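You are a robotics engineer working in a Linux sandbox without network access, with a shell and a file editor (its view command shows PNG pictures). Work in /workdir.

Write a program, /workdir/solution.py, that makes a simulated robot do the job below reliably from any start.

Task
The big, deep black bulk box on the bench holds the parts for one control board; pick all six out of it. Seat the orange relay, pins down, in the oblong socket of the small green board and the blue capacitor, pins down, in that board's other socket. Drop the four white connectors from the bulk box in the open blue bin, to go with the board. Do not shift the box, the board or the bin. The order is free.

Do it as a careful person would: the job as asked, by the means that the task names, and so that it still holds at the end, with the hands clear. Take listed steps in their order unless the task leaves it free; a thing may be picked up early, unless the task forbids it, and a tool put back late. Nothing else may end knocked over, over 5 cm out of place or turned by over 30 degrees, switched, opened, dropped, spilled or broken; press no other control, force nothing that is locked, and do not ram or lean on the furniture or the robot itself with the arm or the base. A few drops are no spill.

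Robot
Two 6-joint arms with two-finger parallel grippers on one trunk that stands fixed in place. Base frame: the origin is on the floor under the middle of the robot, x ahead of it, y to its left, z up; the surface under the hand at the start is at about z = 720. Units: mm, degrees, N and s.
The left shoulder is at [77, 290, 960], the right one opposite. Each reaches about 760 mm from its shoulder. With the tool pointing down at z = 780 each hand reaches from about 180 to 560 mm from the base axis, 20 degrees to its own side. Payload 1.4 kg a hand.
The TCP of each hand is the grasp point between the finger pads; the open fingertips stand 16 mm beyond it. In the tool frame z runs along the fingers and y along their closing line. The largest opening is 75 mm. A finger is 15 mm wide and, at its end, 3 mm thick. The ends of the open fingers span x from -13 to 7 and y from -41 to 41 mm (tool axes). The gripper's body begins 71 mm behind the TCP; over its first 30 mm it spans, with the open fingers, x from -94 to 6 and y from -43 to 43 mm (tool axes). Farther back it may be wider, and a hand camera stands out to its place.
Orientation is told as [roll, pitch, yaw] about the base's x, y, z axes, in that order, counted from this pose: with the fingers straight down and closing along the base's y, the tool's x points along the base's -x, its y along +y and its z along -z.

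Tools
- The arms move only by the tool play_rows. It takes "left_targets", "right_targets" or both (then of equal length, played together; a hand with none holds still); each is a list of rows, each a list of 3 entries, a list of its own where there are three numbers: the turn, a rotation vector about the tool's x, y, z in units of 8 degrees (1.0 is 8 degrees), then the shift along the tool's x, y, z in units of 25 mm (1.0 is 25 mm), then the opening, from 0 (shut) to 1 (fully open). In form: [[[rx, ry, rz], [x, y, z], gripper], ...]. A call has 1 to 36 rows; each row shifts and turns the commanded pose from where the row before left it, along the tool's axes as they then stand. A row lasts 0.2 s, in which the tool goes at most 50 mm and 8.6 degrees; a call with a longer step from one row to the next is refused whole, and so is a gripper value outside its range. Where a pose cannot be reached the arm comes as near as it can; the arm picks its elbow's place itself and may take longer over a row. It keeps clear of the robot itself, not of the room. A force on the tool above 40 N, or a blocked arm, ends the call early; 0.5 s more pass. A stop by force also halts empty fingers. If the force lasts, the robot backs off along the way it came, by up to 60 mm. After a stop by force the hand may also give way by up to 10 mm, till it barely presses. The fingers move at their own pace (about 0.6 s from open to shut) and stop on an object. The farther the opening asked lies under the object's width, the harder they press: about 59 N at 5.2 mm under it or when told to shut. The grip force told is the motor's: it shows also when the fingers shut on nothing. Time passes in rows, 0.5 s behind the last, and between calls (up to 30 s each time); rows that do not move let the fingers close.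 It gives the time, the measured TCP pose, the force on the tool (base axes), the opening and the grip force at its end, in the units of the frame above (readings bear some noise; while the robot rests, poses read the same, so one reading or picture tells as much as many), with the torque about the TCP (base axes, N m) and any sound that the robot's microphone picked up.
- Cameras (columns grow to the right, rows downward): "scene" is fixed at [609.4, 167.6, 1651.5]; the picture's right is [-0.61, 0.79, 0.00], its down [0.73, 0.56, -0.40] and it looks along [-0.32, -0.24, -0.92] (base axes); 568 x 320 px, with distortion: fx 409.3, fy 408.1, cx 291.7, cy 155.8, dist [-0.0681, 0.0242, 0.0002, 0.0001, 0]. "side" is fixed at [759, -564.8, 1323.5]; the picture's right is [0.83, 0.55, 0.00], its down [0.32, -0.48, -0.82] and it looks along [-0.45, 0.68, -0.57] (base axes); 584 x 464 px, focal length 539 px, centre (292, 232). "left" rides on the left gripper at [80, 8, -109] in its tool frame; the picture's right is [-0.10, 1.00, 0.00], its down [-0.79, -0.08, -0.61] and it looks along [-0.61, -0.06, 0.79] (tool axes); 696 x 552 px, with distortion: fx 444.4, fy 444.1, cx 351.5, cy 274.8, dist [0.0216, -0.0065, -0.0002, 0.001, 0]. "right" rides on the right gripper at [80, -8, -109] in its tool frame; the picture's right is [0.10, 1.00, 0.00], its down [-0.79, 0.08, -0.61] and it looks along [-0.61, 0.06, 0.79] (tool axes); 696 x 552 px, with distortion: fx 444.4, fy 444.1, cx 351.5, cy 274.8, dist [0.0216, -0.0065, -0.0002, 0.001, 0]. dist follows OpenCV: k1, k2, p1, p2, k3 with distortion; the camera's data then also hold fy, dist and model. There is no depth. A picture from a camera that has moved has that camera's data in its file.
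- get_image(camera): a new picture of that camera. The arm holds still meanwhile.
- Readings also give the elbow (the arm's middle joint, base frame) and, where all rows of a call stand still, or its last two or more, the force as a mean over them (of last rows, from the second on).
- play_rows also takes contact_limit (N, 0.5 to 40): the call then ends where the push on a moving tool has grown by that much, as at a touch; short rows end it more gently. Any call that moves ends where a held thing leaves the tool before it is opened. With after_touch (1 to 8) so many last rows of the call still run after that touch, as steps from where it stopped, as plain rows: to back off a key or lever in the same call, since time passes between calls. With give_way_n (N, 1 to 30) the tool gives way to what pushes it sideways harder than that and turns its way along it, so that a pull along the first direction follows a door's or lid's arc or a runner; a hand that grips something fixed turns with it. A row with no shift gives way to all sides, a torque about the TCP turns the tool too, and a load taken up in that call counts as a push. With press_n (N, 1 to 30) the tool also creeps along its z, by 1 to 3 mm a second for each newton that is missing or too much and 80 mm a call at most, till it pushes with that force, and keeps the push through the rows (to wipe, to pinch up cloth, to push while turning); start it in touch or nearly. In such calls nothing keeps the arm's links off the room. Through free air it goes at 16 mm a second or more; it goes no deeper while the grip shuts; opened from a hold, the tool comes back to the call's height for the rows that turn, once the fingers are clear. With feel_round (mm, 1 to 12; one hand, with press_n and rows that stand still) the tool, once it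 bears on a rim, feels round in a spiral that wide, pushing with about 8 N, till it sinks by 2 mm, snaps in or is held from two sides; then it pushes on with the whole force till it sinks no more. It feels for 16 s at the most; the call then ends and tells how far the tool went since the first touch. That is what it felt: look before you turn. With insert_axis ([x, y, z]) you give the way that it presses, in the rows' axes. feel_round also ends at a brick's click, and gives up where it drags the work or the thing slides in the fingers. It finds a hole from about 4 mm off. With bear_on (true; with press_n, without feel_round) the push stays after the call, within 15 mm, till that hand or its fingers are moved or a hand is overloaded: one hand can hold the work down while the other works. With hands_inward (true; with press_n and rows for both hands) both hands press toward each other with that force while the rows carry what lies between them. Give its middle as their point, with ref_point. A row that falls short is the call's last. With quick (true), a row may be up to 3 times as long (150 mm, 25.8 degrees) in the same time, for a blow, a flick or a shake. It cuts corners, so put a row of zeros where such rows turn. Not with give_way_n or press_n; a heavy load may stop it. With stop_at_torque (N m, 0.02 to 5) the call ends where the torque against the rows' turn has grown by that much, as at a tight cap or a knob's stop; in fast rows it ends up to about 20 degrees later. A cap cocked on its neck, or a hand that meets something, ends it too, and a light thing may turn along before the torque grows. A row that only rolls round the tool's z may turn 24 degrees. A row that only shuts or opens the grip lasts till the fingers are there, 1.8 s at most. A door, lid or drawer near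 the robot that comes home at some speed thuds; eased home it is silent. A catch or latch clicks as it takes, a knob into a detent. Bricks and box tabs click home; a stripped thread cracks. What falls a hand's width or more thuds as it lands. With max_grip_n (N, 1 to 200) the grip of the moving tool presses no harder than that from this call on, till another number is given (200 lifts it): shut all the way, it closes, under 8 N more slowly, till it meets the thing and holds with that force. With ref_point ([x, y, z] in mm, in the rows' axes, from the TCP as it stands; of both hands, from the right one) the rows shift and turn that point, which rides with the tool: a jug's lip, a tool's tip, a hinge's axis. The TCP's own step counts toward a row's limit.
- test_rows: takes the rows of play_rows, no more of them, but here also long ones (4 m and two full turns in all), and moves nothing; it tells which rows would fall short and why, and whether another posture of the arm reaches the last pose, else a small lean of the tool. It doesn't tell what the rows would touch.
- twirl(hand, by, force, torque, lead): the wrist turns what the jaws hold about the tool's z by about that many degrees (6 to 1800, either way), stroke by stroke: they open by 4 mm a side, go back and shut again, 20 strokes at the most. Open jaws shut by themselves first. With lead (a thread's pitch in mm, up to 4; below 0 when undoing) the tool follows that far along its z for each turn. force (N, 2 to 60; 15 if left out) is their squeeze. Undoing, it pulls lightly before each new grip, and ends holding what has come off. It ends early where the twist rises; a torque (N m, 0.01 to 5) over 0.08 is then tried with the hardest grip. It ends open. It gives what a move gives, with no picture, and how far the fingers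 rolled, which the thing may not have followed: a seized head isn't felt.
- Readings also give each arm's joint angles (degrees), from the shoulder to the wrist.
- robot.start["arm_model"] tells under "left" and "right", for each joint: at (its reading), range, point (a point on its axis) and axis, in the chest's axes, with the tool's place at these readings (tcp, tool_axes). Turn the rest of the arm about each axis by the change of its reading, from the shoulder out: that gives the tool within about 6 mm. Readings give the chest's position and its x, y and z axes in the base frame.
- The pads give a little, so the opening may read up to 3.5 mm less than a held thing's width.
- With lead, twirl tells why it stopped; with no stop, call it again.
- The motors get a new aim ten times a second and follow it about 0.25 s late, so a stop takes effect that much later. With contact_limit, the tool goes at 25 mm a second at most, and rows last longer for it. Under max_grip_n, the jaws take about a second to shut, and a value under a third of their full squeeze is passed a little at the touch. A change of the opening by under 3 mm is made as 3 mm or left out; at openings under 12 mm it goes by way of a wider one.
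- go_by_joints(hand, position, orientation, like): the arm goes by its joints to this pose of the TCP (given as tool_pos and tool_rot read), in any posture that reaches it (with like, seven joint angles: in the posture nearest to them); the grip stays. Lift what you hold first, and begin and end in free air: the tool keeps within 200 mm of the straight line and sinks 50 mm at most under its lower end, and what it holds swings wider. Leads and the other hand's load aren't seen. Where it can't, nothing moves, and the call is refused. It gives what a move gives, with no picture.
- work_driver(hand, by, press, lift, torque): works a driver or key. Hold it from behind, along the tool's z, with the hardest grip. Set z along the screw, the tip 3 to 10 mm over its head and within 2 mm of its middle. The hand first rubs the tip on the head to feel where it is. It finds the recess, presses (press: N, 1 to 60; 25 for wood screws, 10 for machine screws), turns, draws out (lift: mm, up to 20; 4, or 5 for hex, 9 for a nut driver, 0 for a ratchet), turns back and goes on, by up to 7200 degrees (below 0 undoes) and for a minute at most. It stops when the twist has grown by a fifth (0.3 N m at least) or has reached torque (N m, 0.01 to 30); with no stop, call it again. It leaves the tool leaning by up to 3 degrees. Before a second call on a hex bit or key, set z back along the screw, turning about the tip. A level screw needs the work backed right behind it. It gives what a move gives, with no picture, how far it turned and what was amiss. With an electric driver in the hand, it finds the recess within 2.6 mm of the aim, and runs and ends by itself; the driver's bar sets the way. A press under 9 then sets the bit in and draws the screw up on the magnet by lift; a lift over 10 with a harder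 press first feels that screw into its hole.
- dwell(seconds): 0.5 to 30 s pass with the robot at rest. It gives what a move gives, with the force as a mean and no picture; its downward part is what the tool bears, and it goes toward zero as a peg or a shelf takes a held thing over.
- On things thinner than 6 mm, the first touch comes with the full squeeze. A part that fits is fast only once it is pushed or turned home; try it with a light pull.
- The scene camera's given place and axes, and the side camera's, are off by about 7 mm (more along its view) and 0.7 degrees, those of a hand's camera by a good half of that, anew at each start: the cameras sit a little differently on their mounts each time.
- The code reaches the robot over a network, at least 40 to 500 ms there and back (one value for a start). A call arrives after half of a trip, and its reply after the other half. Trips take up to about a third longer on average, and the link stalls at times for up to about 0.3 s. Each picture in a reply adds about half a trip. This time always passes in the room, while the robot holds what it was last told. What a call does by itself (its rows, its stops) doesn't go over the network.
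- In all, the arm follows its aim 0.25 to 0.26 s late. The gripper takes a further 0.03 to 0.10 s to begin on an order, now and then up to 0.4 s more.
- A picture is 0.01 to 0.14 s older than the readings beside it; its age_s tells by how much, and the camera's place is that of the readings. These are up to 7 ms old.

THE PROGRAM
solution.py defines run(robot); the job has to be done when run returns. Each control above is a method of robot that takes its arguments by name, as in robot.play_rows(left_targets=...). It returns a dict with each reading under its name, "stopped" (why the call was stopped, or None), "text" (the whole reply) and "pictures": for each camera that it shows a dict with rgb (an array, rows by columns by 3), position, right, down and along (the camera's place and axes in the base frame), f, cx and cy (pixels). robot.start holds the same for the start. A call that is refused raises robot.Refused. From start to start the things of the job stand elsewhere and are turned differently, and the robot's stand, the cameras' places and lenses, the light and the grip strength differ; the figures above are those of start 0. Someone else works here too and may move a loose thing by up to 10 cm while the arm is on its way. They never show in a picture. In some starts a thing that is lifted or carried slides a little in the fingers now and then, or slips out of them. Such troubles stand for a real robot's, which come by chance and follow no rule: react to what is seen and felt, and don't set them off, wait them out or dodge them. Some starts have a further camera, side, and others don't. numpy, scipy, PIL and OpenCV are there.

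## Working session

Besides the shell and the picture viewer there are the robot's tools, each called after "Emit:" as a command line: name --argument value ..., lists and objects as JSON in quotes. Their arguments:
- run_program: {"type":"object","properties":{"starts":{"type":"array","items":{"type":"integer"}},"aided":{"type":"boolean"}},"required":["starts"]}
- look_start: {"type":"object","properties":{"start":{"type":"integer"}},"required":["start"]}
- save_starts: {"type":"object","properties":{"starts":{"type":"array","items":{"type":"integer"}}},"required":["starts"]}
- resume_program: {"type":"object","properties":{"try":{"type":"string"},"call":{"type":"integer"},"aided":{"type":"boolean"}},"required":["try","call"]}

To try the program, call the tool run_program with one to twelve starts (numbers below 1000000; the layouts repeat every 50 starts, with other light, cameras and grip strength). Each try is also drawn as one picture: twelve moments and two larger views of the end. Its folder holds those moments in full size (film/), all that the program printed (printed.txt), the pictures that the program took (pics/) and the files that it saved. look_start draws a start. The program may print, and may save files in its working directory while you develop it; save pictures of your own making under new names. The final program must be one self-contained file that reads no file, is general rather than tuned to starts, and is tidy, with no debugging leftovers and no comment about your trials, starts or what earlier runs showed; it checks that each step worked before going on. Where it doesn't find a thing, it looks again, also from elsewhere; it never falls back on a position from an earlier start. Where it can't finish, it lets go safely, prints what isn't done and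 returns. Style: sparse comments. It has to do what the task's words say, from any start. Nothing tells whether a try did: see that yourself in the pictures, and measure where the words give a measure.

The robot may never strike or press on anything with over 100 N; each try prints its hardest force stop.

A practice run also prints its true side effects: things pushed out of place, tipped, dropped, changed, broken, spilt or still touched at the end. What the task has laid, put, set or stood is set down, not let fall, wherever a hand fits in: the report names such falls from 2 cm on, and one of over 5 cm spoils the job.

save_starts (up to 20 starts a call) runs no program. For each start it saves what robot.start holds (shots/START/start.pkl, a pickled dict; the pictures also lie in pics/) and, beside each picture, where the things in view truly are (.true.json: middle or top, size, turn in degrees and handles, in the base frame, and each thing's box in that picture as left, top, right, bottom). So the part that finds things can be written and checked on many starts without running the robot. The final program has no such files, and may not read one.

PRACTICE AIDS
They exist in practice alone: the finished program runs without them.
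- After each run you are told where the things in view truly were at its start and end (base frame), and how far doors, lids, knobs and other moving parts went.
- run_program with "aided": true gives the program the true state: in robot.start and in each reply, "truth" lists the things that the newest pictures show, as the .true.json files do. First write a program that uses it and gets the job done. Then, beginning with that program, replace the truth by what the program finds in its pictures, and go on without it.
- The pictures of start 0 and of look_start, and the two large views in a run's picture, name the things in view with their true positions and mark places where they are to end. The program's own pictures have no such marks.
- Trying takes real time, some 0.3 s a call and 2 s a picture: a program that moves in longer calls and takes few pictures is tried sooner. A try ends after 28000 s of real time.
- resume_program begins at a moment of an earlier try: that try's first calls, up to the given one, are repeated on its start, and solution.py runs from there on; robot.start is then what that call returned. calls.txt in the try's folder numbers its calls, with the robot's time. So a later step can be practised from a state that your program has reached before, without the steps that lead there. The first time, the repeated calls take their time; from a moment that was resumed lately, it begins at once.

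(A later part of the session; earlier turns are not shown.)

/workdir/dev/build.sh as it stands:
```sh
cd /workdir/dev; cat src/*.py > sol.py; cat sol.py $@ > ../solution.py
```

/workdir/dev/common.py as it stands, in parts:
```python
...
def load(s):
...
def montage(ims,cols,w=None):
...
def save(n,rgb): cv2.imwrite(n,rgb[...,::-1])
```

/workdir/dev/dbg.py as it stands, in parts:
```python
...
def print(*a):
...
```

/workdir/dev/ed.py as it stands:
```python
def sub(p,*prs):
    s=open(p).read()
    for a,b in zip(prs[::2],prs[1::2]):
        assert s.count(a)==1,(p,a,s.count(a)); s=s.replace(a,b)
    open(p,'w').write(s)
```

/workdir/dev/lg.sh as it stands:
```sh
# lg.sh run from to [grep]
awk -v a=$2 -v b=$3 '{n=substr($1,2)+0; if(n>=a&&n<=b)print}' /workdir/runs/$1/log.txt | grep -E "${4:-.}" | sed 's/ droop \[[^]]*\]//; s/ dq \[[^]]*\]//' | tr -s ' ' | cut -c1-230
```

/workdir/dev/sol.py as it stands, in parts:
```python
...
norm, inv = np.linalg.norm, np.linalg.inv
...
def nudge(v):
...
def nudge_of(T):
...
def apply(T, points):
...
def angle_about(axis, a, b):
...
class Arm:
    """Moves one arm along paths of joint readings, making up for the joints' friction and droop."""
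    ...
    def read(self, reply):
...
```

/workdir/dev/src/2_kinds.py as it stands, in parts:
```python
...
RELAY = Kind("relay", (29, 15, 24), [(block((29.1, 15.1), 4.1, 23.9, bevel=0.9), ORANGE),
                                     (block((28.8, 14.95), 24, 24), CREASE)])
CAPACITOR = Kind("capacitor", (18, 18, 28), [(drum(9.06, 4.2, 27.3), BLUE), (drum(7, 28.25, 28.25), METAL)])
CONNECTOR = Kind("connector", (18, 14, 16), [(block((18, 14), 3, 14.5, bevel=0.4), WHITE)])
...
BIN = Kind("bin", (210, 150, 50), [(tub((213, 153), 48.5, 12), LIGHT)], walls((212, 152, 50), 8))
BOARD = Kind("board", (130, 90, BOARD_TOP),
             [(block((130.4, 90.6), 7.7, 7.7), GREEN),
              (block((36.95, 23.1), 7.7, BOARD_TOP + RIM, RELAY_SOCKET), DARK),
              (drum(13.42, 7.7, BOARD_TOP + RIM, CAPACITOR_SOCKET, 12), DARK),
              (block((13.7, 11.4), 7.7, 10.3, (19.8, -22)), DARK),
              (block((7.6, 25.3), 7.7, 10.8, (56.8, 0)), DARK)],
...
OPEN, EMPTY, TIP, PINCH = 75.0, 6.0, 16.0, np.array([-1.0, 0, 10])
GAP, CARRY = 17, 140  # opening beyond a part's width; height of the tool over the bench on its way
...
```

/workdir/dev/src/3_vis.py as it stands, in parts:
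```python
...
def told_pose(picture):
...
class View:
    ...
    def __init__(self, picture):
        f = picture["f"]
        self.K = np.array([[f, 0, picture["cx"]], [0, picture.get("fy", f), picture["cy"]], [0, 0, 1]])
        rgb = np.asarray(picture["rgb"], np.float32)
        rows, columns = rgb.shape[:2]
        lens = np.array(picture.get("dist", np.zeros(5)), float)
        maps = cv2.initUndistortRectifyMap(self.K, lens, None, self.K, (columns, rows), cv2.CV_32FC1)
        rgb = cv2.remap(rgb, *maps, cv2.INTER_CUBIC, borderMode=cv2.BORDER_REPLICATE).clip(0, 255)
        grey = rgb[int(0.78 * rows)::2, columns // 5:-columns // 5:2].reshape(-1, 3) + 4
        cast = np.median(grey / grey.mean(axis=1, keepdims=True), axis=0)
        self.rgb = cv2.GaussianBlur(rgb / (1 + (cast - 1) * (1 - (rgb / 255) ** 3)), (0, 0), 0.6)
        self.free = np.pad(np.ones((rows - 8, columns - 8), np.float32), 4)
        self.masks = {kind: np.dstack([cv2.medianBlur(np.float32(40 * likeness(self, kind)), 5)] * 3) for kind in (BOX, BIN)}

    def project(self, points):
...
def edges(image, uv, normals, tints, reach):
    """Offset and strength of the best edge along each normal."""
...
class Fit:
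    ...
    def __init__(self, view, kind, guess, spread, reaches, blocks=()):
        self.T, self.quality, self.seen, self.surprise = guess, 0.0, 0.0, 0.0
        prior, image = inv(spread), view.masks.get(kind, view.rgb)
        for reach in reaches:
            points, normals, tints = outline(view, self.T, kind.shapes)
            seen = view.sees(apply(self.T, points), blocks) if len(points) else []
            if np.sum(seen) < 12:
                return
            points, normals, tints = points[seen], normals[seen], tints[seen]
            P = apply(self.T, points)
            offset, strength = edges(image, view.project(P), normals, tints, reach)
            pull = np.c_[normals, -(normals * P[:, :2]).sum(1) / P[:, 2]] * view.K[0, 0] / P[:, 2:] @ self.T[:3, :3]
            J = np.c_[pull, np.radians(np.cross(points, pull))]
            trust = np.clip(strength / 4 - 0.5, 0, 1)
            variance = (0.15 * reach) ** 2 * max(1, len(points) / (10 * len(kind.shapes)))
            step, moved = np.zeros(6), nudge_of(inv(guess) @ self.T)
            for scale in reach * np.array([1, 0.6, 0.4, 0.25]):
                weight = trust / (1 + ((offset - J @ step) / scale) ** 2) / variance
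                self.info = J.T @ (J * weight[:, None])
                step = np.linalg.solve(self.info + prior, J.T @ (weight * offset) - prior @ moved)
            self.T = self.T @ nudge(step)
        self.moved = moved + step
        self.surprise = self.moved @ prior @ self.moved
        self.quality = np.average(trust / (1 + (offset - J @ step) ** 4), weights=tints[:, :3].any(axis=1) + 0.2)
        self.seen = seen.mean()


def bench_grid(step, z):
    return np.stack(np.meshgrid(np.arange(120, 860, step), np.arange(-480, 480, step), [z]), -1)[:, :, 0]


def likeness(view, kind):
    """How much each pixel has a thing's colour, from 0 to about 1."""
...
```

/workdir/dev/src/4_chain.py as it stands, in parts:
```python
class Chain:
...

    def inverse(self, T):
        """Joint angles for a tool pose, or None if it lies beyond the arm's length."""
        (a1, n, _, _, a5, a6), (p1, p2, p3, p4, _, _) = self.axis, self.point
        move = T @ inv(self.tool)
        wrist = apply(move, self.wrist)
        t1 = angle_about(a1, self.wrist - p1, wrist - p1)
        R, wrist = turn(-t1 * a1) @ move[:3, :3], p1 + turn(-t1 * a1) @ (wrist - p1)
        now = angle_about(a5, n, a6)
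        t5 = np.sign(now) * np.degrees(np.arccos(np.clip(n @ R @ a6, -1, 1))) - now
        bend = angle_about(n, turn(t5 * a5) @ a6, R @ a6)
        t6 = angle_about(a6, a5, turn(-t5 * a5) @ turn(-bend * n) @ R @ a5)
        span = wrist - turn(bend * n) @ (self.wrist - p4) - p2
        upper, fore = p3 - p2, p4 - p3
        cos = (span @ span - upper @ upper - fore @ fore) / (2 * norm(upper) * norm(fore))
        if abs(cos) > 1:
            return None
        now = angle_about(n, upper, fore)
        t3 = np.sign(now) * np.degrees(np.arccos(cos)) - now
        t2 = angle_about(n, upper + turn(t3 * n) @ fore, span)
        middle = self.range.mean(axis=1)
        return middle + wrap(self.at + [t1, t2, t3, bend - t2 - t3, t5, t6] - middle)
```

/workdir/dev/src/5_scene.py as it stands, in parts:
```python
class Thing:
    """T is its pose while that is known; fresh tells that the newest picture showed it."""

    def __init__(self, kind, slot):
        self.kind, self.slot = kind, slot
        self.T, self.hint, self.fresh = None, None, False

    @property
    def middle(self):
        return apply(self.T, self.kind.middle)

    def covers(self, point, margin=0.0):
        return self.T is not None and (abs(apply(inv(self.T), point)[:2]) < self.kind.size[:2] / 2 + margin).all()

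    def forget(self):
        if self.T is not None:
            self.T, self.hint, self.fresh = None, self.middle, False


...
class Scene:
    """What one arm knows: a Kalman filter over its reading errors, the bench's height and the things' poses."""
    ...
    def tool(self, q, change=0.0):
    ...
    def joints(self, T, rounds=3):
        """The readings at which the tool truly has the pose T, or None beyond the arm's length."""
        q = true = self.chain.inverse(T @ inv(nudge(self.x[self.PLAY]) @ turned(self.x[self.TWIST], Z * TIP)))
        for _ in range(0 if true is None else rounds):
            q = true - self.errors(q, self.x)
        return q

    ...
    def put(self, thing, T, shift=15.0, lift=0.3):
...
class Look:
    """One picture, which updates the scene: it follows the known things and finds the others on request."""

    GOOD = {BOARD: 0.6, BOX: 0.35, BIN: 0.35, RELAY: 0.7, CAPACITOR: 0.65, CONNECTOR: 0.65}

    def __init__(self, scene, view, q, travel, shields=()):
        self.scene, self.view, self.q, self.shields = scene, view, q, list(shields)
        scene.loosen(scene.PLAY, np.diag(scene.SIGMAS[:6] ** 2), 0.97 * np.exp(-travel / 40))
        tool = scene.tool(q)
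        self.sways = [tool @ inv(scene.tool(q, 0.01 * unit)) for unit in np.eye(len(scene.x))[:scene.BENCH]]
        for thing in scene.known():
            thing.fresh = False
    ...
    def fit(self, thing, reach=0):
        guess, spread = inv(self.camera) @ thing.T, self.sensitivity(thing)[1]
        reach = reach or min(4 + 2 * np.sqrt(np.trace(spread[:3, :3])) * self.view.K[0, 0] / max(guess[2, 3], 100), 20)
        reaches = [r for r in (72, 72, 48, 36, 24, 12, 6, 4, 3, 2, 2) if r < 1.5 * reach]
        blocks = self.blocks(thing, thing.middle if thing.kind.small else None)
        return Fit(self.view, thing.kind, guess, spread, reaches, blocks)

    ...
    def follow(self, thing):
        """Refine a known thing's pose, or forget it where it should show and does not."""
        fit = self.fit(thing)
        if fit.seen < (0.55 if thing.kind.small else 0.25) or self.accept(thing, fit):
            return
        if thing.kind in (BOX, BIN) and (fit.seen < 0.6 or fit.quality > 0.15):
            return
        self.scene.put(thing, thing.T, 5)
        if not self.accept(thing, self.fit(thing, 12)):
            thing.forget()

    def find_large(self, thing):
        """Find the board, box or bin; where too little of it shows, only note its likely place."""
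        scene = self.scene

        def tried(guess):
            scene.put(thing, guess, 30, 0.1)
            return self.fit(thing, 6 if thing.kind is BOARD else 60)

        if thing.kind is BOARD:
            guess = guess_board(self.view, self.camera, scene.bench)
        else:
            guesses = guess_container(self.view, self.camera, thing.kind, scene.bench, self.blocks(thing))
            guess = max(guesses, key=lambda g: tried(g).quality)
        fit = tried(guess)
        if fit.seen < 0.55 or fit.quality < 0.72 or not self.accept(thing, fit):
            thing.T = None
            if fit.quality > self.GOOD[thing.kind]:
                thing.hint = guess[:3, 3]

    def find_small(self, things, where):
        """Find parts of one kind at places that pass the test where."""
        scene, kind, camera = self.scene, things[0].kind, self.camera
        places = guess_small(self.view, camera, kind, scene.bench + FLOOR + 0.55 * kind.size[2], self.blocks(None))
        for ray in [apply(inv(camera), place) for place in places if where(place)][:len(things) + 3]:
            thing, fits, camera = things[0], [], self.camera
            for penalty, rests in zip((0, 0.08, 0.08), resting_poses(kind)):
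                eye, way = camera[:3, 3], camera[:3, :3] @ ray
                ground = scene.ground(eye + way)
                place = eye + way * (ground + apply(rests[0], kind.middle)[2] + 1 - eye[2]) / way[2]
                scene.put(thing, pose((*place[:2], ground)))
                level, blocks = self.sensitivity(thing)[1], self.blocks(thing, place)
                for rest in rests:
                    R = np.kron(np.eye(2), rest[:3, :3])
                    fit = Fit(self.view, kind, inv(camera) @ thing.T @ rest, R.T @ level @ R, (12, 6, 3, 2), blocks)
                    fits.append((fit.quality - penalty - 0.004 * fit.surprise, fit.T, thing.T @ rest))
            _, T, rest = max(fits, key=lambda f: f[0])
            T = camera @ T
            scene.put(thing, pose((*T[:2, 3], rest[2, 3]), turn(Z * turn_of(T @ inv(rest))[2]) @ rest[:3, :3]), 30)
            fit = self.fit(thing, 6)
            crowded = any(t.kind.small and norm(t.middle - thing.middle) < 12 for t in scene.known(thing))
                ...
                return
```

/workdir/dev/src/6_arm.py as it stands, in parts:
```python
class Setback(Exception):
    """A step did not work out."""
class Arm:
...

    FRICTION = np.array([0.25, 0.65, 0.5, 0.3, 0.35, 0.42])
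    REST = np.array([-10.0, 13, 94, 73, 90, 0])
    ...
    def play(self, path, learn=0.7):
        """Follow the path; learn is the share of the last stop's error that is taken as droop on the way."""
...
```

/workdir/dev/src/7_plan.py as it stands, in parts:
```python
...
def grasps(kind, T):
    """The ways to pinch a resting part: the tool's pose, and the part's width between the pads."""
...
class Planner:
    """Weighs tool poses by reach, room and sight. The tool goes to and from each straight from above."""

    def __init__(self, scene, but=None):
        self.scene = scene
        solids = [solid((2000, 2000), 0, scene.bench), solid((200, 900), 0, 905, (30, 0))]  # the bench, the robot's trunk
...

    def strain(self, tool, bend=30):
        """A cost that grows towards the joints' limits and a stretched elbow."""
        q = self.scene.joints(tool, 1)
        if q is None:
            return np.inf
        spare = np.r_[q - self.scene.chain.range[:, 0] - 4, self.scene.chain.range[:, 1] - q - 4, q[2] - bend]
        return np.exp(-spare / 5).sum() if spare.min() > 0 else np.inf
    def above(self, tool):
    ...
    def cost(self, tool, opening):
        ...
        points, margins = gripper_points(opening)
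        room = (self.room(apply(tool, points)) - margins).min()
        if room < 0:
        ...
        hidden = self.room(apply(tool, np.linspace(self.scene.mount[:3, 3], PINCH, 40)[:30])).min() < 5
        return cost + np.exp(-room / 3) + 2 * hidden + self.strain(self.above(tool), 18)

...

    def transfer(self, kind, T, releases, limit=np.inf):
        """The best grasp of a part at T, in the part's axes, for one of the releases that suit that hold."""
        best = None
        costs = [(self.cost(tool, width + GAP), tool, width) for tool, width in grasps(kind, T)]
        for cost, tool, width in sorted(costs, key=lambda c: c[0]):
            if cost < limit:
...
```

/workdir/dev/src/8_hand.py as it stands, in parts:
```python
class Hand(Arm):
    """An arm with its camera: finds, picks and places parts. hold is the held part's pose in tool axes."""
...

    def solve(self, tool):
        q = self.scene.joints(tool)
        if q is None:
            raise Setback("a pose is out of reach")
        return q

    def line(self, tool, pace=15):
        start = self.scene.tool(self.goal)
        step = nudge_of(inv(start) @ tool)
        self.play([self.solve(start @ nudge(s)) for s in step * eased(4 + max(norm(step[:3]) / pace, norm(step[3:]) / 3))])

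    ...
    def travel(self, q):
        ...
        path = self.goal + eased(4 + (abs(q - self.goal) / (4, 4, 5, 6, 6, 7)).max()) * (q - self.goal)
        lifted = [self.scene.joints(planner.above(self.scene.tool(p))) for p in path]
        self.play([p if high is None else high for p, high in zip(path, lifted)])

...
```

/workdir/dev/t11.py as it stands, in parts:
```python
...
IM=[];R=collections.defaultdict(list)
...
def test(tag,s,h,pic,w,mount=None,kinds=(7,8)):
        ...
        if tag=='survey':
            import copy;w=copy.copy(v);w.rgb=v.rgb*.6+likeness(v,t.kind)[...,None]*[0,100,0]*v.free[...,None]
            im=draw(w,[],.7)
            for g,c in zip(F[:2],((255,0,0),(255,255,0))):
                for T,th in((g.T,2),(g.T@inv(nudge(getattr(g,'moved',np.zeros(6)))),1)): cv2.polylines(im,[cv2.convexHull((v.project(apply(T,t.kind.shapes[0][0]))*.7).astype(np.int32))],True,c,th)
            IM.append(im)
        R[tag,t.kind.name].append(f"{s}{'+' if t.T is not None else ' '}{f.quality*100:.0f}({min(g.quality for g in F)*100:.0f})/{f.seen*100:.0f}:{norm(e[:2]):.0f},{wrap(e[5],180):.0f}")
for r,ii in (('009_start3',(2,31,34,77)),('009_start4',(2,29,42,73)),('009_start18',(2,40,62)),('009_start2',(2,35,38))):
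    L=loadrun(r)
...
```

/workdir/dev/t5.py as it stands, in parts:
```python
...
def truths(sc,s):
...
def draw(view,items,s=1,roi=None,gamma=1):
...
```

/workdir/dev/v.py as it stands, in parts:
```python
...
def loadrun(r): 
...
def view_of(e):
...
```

View /tmp/a.png

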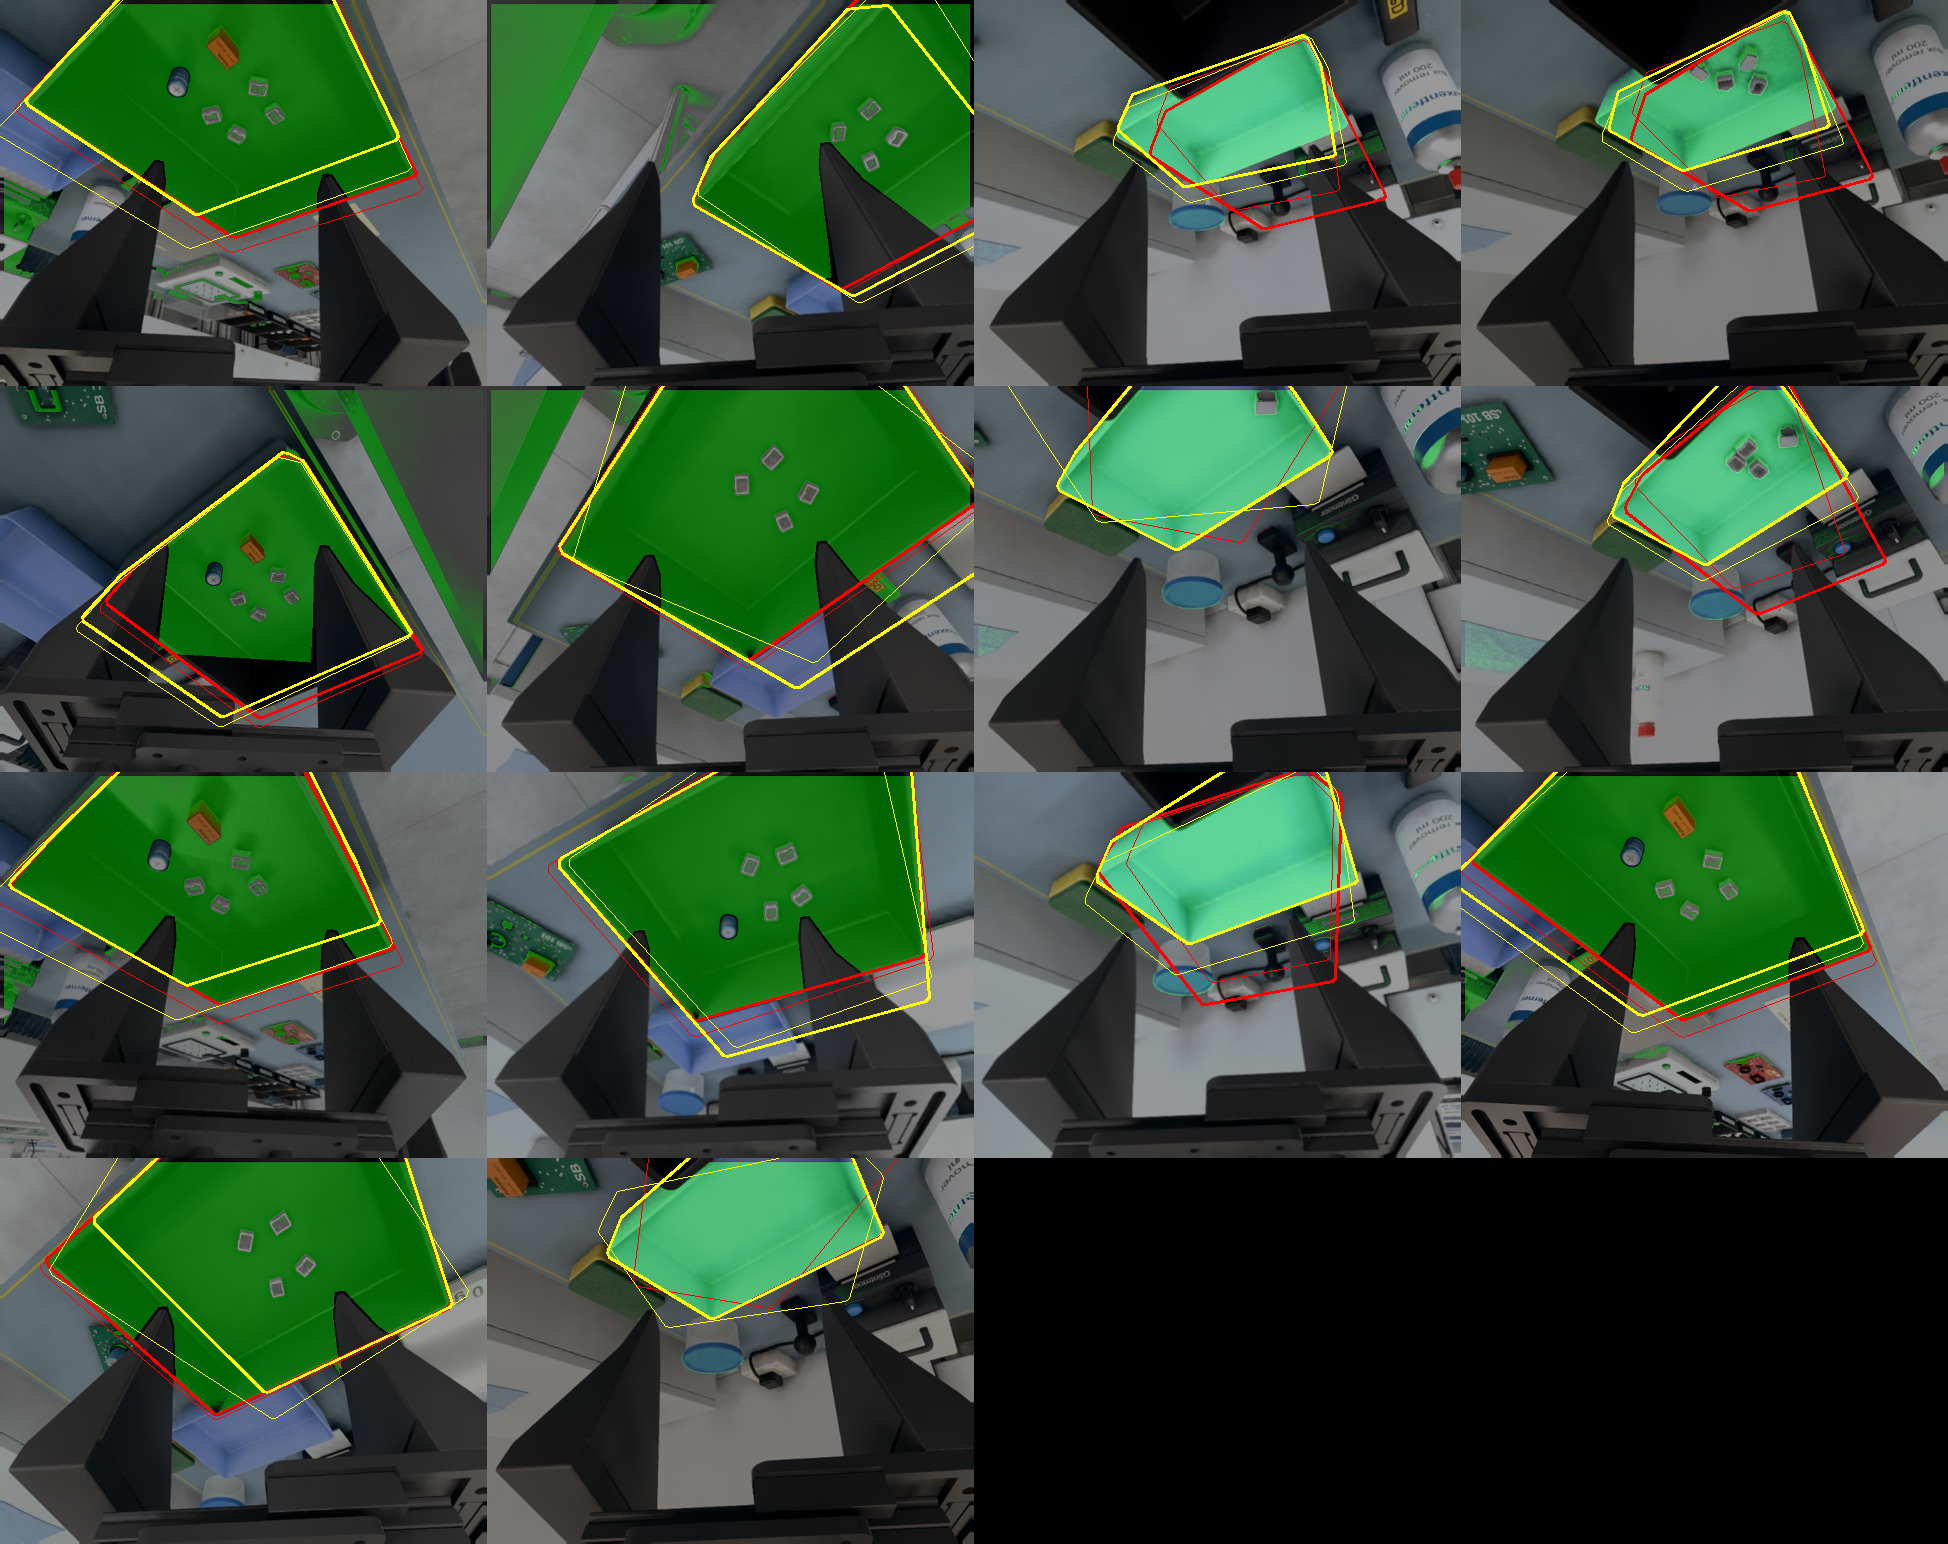

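```bash
cd /workdir/dev; python3 - <<'E'
s=open('t11.py').read()
s=s[:s.index("for r,ii in")]+"""
for s,h,k in ((10,'left',7),(14,'left',7),(26,'left',7),(18,'right',7),(4,'right',8),(28,'left',8)): test('survey',s,h,load(s)[0]['pictures'][h],75,None,(7,8)[:k-6]);IM[:]=IM[:-2]+IM[-1:] if k==8 else IM
save('/tmp/a.png',montage(IM,3))
"""
open('t12.py','w').write(s.replace('.7)','1)').replace('True,c,th','True,c,1').replace('(g.T,2),(g.T@inv(nudge(getattr(g,\'moved\',np.zeros(6)))),1)','(g.T,2),').replace('*.6+','*1+').replace('[0,100,0]','[0,40,0]'))
E
python3 t12.py
```

```text
(no output)
```

View /tmp/a.png

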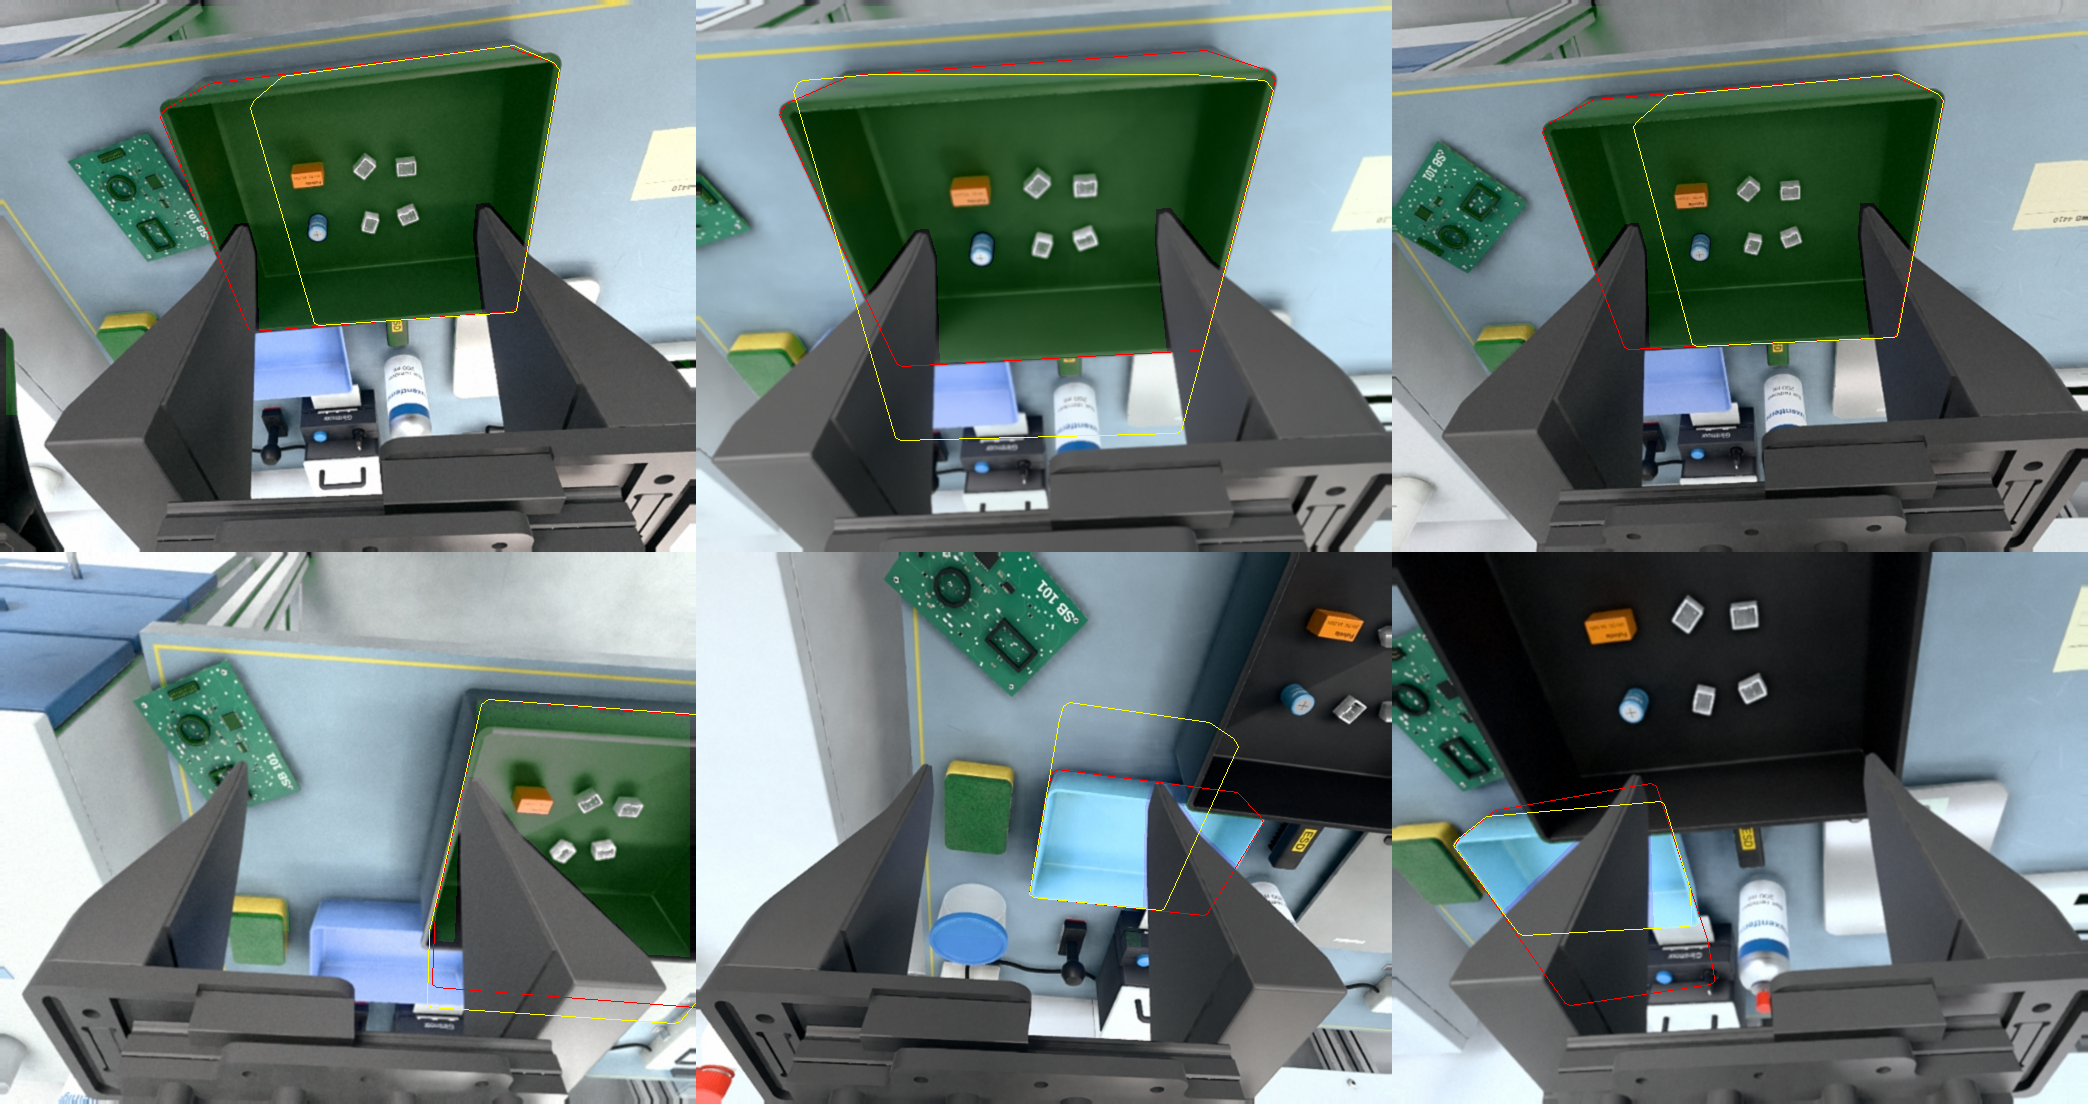

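```bash
cd /workdir/dev; python3 - <<'E'
from ed import sub
sub('src/3_vis.py','''        prior, image = inv(spread), view.masks.get(kind, view.rgb)
''','''        prior, (image, grain) = inv(spread), (view.masks[kind], 3) if kind in view.masks else (view.rgb, 1)
''','edges(image, view.project(P), normals, tints','edges(image, view.project(P), grain * normals, tints',
'J = np.c_[pull, np.radians(np.cross(points, pull))]','J = np.c_[pull, np.radians(np.cross(points, pull))] / grain',
'cv2.medianBlur(np.float32(40 * likeness(self, kind)), 5)','cv2.blur(np.float32(30 * likeness(self, kind)), (3, 3))')
sub('src/5_scene.py','(72, 72, 48, 36, 24, 12, 6, 4, 3, 2, 2) if r < 1.5 * reach]','(30, 24, 18, 12, 6, 4, 3, 2, 2) if r < 1.5 * reach]',
'100), 20)','100), 18)','6 if thing.kind is BOARD else 60','6 if thing.kind is BOARD else 24','fit.seen < 0.55 or fit.quality < 0.72','fit.seen < 0.58 or fit.quality < 0.72')
E
bash build.sh dbg.py; python3 t11.py 40
```

```text
('survey', 'box') 3+98(71)/70:1,-1 | 3 86(64)/40:12,1 | 4 96(94)/41:29,87 | 4+92(72)/61:10,1 | 18+94(71)/69:15,2 | 18+97(45)/67:13,-2 | 2+98(73)/66:3,1 | 2+99(64)/61:10,-2
('survey', 'bin') 3 43(38)/90:38,90 | 3 43(34)/92:37,90 | 4+92(92)/70:16,-1 | 4+85(19)/86:8,1 | 18+85(19)/82:17,-1 | 2+90(90)/71:13,-3
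('right', 'box') 0 100(99)/24:35,1 | 2 95(91)/43:10,-88 | 4 85(83)/27:30,-3 | 6 91(89)/38:28,88 | 8 99(95)/23:49,88 | 10 93(91)/32:22,-1 | 12 90(90)/38:32,0 | 14 86(71)/32:21,-2 | 16 96(92)/55:28,3 | 18 78(76)/34:5,-87 | 20 100(97)/28:29,1 | 22 86(85)/34:16,-90 | 24 99(97)/28:22,1 | 26 97(95)/19:15,0 | 28 93(93)/27:7,85 | 30 88(87)/26:15,-1 | 32 91(73)/42:12,2 | 34+92(68)/64:13,-1 | 36 95(91)/47:28,2 | 38 85(85)/30:42,-1
('right', 'bin') 0 89(89)/35:29,89 | 2 82(69)/38:16,1 | 4 84(77)/75:72,88 | 6 80(75)/36:16,-2 | 8 93(75)/38:54,89 | 10+88(69)/73:27,-0 | 12+88(69)/66:21,-1 | 14 90(72)/36:23,-3 | 16 70(42)/47:81,86 | 18 80(32)/38:72,83 | 20 96(96)/36:27,-89 | 22 69(37)/45:72,83 | 24 95(94)/34:31,-88 | 26 92(92)/30:36,-87 | 28 78(20)/44:15,-5 | 30+89(65)/70:26,-0 | 32 81(66)/38:6,2 | 34+98(98)/80:19,-1 | 36+90(67)/70:27,2 | 38 75(60)/34:3,-3
('left', 'box') 0+99(95)/67:8,-1 | 2 98(98)/36:53,88 | 4 98(98)/40:10,1 | 6+94(70)/86:10,0 | 8 98(97)/40:8,1 | 10+86(61)/80:17,1 | 12 98(91)/38:83,-86 | 14+79(71)/78:20,-3 | 16+94(69)/80:16,2 | 18 97(96)/46:19,-2 | 20 94(90)/35:27,-3 | 22 95(95)/34:55,-83 | 24 99(98)/45:14,0 | 26+93(63)/76:13,-1 | 28 96(95)/36:70,-89 | 30 99(98)/48:10,3 | 32 98(97)/28:50,88 | 34+98(79)/86:6,0 | 36 98(97)/40:62,-89 | 38 98(95)/42:69,88
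('left', 'bin') 0 100(99)/8:37,89 | 2 59(57)/17:78,-45 | 4 70(64)/67:10,1 | 6 85(67)/32:22,-0 | 8 63(62)/66:13,-0 | 10 100(99)/17:112,89 | 12 92(91)/32:83,-86 | 14 100(100)/8:76,-3 | 16 86(69)/30:41,1 | 18 57(55)/38:9,-89 | 20 66(56)/59:24,-3 | 22 60(59)/38:67,-84 | 24 71(64)/54:21,-1 | 26 100(100)/9:107,88 | 28 67(53)/66:9,2 | 30 66(41)/40:40,-9 | 32 39(32)/16:47,-28 | 34 99(53)/46:23,1 | 36 64(51)/38:27,-15 | 38 73(48)/31:44,-90
```

```bash
cd /workdir/dev; cat x1.py; bash lg.sh 009_start3 20 50 "look|misfit|Set|cost"; python3 - <<'E'
from v import *
class FR:
    def __init__(s,st): s.start=st
a=Arm(FR(load(0)[0]),'right');c=a.chain
print(c.at,c.range.T,angle_about(c.axis[1],c.point[2]-c.point[1],c.point[3]-c.point[2]))
E
```

```text
def run(robot):
    import pickle
    a = Arm(robot, 'right'); c = a.chain; out = []
    a.FRICTION = B = np.array([0.25, 0.8, 0.75, 0.5, 0.35, 0.3])
    for p, yaw, lean in (((415, -175, 800), 30, 16), ((330, -150, 800), 100, 0)):
        T = pose(p, turn(Z * yaw) @ turn(-Y * lean) @ DOWN); T = raised(T, 30)
        q = c.inverse(T); a.play(a.goal + eased(25) * (q - a.goal))
        J = (c.inverse(raised(T, -70)) - c.inverse(raised(T, -62))) / 8
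        for back, n in ((2.5, 6), (2.5, 3), (1.2, 1), (1.2, 3), (2.5, 14)):
            for rep in range(9):
                b = q - 8 * J - back * B * np.sign(8 * J + .1)
                a.play([(a.goal + b) / 2, b, b, *np.linspace(b, q, n + 1)[1:]], 0); q1 = a.q; s1 = a.lead.copy()
                mode = rep % 3
                if mode == 0: path = [q + J * 1.5, q + J * 3]
                if mode == 1: path = [q + J * 3 * np.eye(6)[1]] * 2
                if mode == 2: path = [q + J * 8]
                a.play(path, 0)
                out.append((p, back, n, mode, q, q1, a.q, s1, c.forward(q), c.forward(q1), c.forward(a.q), J))
    pickle.dump(out, open('x.pkl', 'wb'))
[20 35s] look#8 r [ 406.5 53.8 765.2] cap:99/100/13 con:100/75/1 con:100/100/1 con:69/53/3 con:98/31/1 hold 99/53 w14.1 [ 1.0 0.1 18.5] d[ 0.0 0.1 0.0 0.0 -0.0 0.0]
[23 42s] look#9 r [ 405.8 -195.5 858.3] boa:95/39/1 box:69/34/4 bin:49/43/4 hold 95/53 w14.1 [ 1.0 0.1 18.5] d[-0.0 0.0 0.0 0.0 -0.0 0.0]
[25 44s] misfit [-0.9 -0.5 45.2 0.4 -0.4 -0.2]
[25 44s] look#10 r [ 405.9 -195.7 803.6] boa:90/49/2 box:61/26/1 bin:87/24/5 hold 97/52 w13.8 [ 1.0 0.2 18.5] d[ 0.0 0.0 0.0 0.0 -0.0 0.0]
[27 46s] misfit [-0.0 -0.5 16.9 0.1 0.0 -0.3]
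[27 46s] look#11 r [ 406.8 -194.1 775.4] boa:85/53/15 hold 99/52 w13.8 [ 1.0 0.2 18.5] d[ 0.0 0.0 -0.0 0.0 -0.0 0.0]
[33 59s] misfit [ 0.5 -0.5 7.3 0.2 -0.0 -0.1]
[33 59s] look#12 r [ 407.1 -193.6 765.9] boa:85/53/2 hold 100/52 w13.8 [ 1.0 0.2 18.5] d[-0.0 0.0 -0.0 0.0 -0.0 -0.0]
[35 62s] misfit [ 0.1 -1.1 8.4 0.1 -0.0 0.2]
[35 62s] look#13 r [ 407.4 -194.2 766.9] boa:84/53/2 hold 100/52 w13.8 [ 1.0 0.2 18.5] d[ 0.0 0.0 0.0 -0.0 -0.0 0.0]
[38 68s] misfit [ 0.2 -0.1 8.5 0.0 0.1 -0.1]
[38 68s] look#14 r [ 406.6 -193.5 767.2] boa:85/53/4 hold 100/52 w13.8 [ 1.0 0.2 18.5] d[-0.0 -0.0 -0.0 0.0 -0.0 -0.0]
[40 70s] misfit [ 0.7 -0.1 -0.5 -0.1 0.1 -0.2]
[40 70s] look#15 r [ 406.2 -193.4 758.1] boa:82/52/5 hold 99/52 w13.8 [ 0.9 0.2 18.5] d[-0.1 -0.0 -0.0 0.0 0.1 -0.0]
[43 74s] right capacitor cost 2.3
[43 74s] look#16 r [ 407.2 -193.6 786.9] boa:87/55/1 rel:99/58/1 box:71/24/2
[46 81s] look#17 r [ 464.8 59.9 862.4] cap:89/100/2 con:95/100/0 con:85/96/0 con:94/84/1 box:81/38/1
[48 84s] look#18 r [ 464.1 59.8 812.8] cap:86/100/1 con:90/100/1 con:95/100/1 con:81/60/0 box:28/24/10
[50 86s] look#19 r [ 463.6 58.9 776.9] cap:92/100/1 con:89/100/1 con:99/80/0 con:82/38/1
[ 30.3  14.4  91.4  72.8  90.2  30.3] [[-148.0  -88.0    2.0  -88.0    2.0 -118.0]
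 [ 173.0  118.0  175.0   88.0  178.0  118.0]] 77.6604379920168
```

```bash
cd /workdir/dev; python3 - <<'E'
from ed import sub
sub('src/4_chain.py','''    def inverse(self, T):
        """Joint angles for a tool pose, or None if it lies beyond the arm's length."""''','''    def inverse(self, T, least_bend=0):
        """Joint angles for a tool pose, or for the nearest one that leaves the elbow its least bend."""''',
'''        if abs(cos) > 1:
            return None
''','','np.degrees(np.arccos(cos)) - now','max(np.degrees(np.arccos(np.clip(cos, -1, 1))), least_bend) - now')
sub('src/5_scene.py','''has the pose T, or None beyond the arm's length."""''','has the pose T."""','Z * TIP)))\n        for _ in range(0 if true is None else rounds)','Z * TIP)), 11)\n        for _ in range(rounds)',
'key=lambda g: tried(g).quality)','key=lambda g: tried(g).merit)','if fit.seen < 0.58 or fit.quality < 0.72 or','if fit.seen < 0.56 or fit.merit < 0.72 or',
'fit.quality - penalty - 0.004 * fit.surprise','fit.merit - penalty','BOX: 0.35, BIN: 0.35','BOX: 0.5, BIN: 0.5',
'(fit.seen < 0.6 or fit.quality > 0.15)','(fit.seen < 0.4 or fit.quality > 0.4)')
sub('src/3_vis.py','''        self.seen = seen.mean()
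''','''        self.seen = seen.mean()

    @property
    def merit(self):
        return self.quality - 0.004 * self.surprise
''')
sub('src/6_arm.py','[0.25, 0.65, 0.5, 0.3, 0.35, 0.42]','[0.25, 0.75, 0.65, 0.5, 0.35, 0.28]')
sub('src/7_plan.py','''    def __init__(self, scene, but=None):
        self.scene = scene''','''    def __init__(self, scene, but=None, care=1.0):
        self.scene, self.care = scene, care''','bend=30):','bend=37):','''        if q is None:
            return np.inf
''','','- margins).min()','- self.care * margins).min()','self.above(tool), 18)','self.above(tool), 27)',
'''    def transfer(self, kind, T, releases, limit=np.inf):
        """The best grasp of a part at T, in the part's axes, for one of the releases that suit that hold."""
        best = None
        costs = [(self.cost(tool, width + GAP), tool, width) for tool, width in grasps(kind, T)]
''','''    def transfer(self, part, releases, limit=np.inf):
        """The best grasp of a part, in its own axes, for one of the releases that suit that hold."""
        best, T = None, part.T
        costs = [(self.cost(tool, width + GAP) + 2 * sum(norm(nudge_of(inv(tool) @ miss)) < 20 for miss in part.misses),
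                  tool, width) for tool, width in grasps(part.kind, T)]
''')
sub('src/5_scene.py','self.T, self.hint, self.fresh = None, None, False','self.T, self.hint, self.fresh, self.misses = None, None, False, []',
'''fresh tells that the newest picture showed it."""''','''fresh tells that the newest picture showed it; misses are grasps that failed."""''')
sub('src/8_hand.py','''    def solve(self, tool):
        q = self.scene.joints(tool)
        if q is None:
            raise Setback("a pose is out of reach")
        return q

''','')
s=open('src/8_hand.py').read().replace('self.solve(','self.scene.joints(');open('src/8_hand.py','w').write(s)
sub('src/8_hand.py','''        lifted = [self.scene.joints(planner.above(self.scene.tool(p))) for p in path]
        self.play([p if high is None else high for p, high in zip(path, lifted)])''','''        self.play([self.scene.joints(planner.above(self.scene.tool(p))) for p in path])''')
E
bash build.sh; cat > t13.py <<'E'
from v import *
import time
class FR:
    def __init__(s,st): s.start=st
def mkhand(s,h):
    st,_=load(s);a=Hand.__new__(Hand);Arm.__init__(a,FR(st),h);a.scene=Scene(a.chain,inv(a.aim)@told_pose(st['pictures'][h]));a.held=None;a.dropped=[]
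    for t,T in zip(a.scene.things,truths(a.scene,s)): t.T=T
    return a
if __name__=='__main__':
  seen=set()
  for s in range(40):
    H=[mkhand(s,h) for h in('right','left')];k=tuple(H[0].scene.box.T[:2,3].round())
    if k in seen: continue
    seen.add(k);t0=time.time();o=[]
    for a in H:
        for t in a.scene.parts[:2]: t.T=None
        o.append([round(Planner(a.scene,p).transfer(p,a.drops)[1],1) for p in a.scene.parts[2:]])
    print(s,k,np.array(o).tolist(),round(time.time()-t0))
E
python3 t13.py
```

```text
0 (np.float64(380.0), np.float64(110.0)) [[inf, inf, 2.7, 2.2], [6.4, 4.6, 4.6, 4.6]] 5
3 (np.float64(430.0), np.float64(110.0)) [[inf, inf, 9.1, inf], [8.6, 8.6, 8.5, 8.5]] 7
4 (np.float64(330.0), np.float64(60.0)) [[2.9, 1.9, 1.3, 1.2], [4.5, 4.4, 4.3, 4.3]] 4
5 (np.float64(330.0), np.float64(160.0)) [[inf, inf, 2.7, 2.3], [1.8, 1.8, 1.6, 1.6]] 1
7 (np.float64(330.0), np.float64(110.0)) [[inf, 2.0, 1.6, 1.4], [2.2, 2.0, 2.0, 2.0]] 2
8 (np.float64(380.0), np.float64(160.0)) [[inf, inf, inf, inf], [4.3, 4.0, 4.0, 4.0]] 4
13 (np.float64(380.0), np.float64(60.0)) [[inf, 3.0, 2.1, 1.8], [7.9, 7.9, 7.8, 7.8]] 8
17 (np.float64(430.0), np.float64(60.0)) [[inf, 6.7, 4.8, 4.4], [11.1, 11.2, 10.9, 10.9]] 9
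18 (np.float64(430.0), np.float64(160.0)) [[inf, inf, inf, inf], [6.9, 6.8, 6.7, 6.7]] 7
```

```bash
cd /workdir/dev; cat > t14.py <<'E'
# find_small anywhere on logged pictures
from t13 import *
def relook(r,e):
    a=mkhand(int(r.split('start')[1])%50,e['side']);sc=a.scene;sc.mount=e['mount'];sc.x=e['x'].copy();sc.P*=.1
    sc.tool=lambda q,change=0.0,f=sc.tool:e['camera']@inv(sc.mount)@inv(f(q))@f(q,change)
    for t in sc.things: t.T=None
    for n,T,f in e['items']:
        if n in('box','bin','board'): sc.put(getattr(sc,n),e['camera']@T,2)
    return a,Look(sc,view_of(e),a.chain.inverse(e['camera']@inv(sc.mount)),100)
if __name__=='__main__':
  ims=[]
  for arg in sys.argv[1:]:
    r,ii=arg.split(':');L=loadrun(r)
    for i in (map(int,ii.split(',')) if ii else [i for i,e in enumerate(L) if e['camera'][2,3]>985 and e['width']>50]):
        a,lk=relook(r,L[i]);sc=a.scene;TT=truths(sc,int(r.split('start')[1])%50);o=[]
        oa=lk.accept
        def acc(t,f,x=0):
            p=t.middle;T=f.T;ok=oa(t,f,x)
            if f.quality>.5:
                o.append(f"{t.kind.name[:3]}{'+' if ok else ' '}{f.quality*100:.0f}/{f.seen*100:.0f}/{f.surprise:.0f}@{p[:2].round().astype(int)}")
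                im=draw(lk.view,[(t.kind,T)],2,(lk.view.project(apply(T,t.kind.middle)),40));cv2.putText(im,o[-1][:9],(2,12),0,.45,(255,0,255),1);ims.append(im)
            return ok
        lk.accept=acc
        for k in (RELAY,CAPACITOR,CONNECTOR): lk.find_small([t for t in sc.parts if t.kind is k],lambda p:(abs(p-TT[7][:3,3])[:2]>(120,140)).any())
        print(r,i,*o)
  save('/tmp/a.png',montage(ims,10))
E
time python3 t14.py 009_start3: 009_start4: 009_start18: 009_start2: 008_start1:
```

```text
009_start3 0
009_start3 1
009_start3 2 con 54/87/1@[ 855  173]
009_start3 3 con 59/96/1@[ 841  167] con 63/100/0@[ 854   70]
009_start3 31 rel 54/100/4@[ 400 -211]
009_start3 32
009_start3 33 rel+95/100/2@[ 392 -193] cap 67/100/4@[ 321 -382] cap 62/100/2@[ 318 -291] cap+90/100/4@[ 368 -256] con 61/100/0@[ 298 -275] con 59/100/0@[ 291 -311]
009_start3 35 rel 55/100/5@[ 404 -195] con 56/61/0@[ 773   52]
009_start4 0 cap 58/66/0@[ 551   45] con 66/67/0@[ 645   86]
009_start4 1 cap 52/100/2@[ 749   45] cap 58/100/8@[ 752   74] con 50/100/0@[ 536  160] con 54/100/0@[ 713   48] con 58/100/1@[ 722   91]
009_start4 2
009_start4 3 cap 67/61/0@[ 495 -106]
009_start4 29 rel 60/82/0@[ 504 -272] cap 67/100/2@[ 242 -374] cap 58/100/1@[ 242 -413] con 54/100/0@[ 227 -482] con 53/100/0@[ 710   74]
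009_start4 30 rel 62/61/3@[ 543   58] rel 56/100/0@[ 501 -269] cap 63/100/17@[ 236 -369] cap+72/100/0@[ 241 -511] con 56/100/0@[ 705   70] con+74/100/0@[ 209 -367]
009_start4 42 cap 62/100/2@[790 -76] con+91/64/0@[551 -22] con 65/100/0@[ 858 -354]
009_start4 73 rel 60/100/8@[ 357 -239] cap 55/100/5@[787 -63] cap 53/66/0@[ 699   86] con+84/90/0@[549 -17]
009_start18 0
009_start18 1 con 50/100/0@[ 573  317] con 52/67/0@[ 688  171] con 52/100/0@[ 603  267]
009_start18 2 cap+82/65/0@[ 898  259]
009_start18 3 con 60/79/2@[ 835  214] con 61/63/0@[ 666  193] con 57/63/0@[ 726  480]
009_start18 40 rel+82/100/2@[ 412 -152]
009_start18 41 rel+90/100/0@[ 418 -157]
009_start18 55 rel 51/64/2@[ 626  186] con 67/100/0@[ 796   62] con 57/96/1@[ 798  103]
009_start18 61 rel+83/100/1@[ 421 -170] cap 58/68/0@[256 -72]
009_start2 0
009_start2 1 con 55/100/0@[ 548  264]
009_start2 2 cap 67/72/4@[ 821  192] con 65/100/0@[ 746   80] con 54/100/0@[ 776  169] con 52/72/0@[ 402  395]
009_start2 3 cap+71/83/3@[ 830  195] con 66/100/0@[ 753   82] con 60/100/1@[ 783  172]
009_start2 35 con 58/63/0@[ 545  293]
009_start2 36 rel+97/66/0@[ 428 -173] cap+97/100/1@[ 378 -137]
009_start2 37
009_start2 39
008_start1 0
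008_start1 1 con 62/100/0@[743 -11] con 59/100/0@[ 724   47] con 52/100/0@[ 749   97] con 55/100/0@[ 748  128] con 51/100/0@[ 711  104]
008_start1 2 con+74/68/2@[ 751   68] con 57/88/0@[ 776  155]
008_start1 3 con 67/100/2@[ 762   70]
008_start1 34 rel+99/77/1@[ 385 -128]
real	0m40.001s
user	0m36.309s
sys	0m0.677s
```

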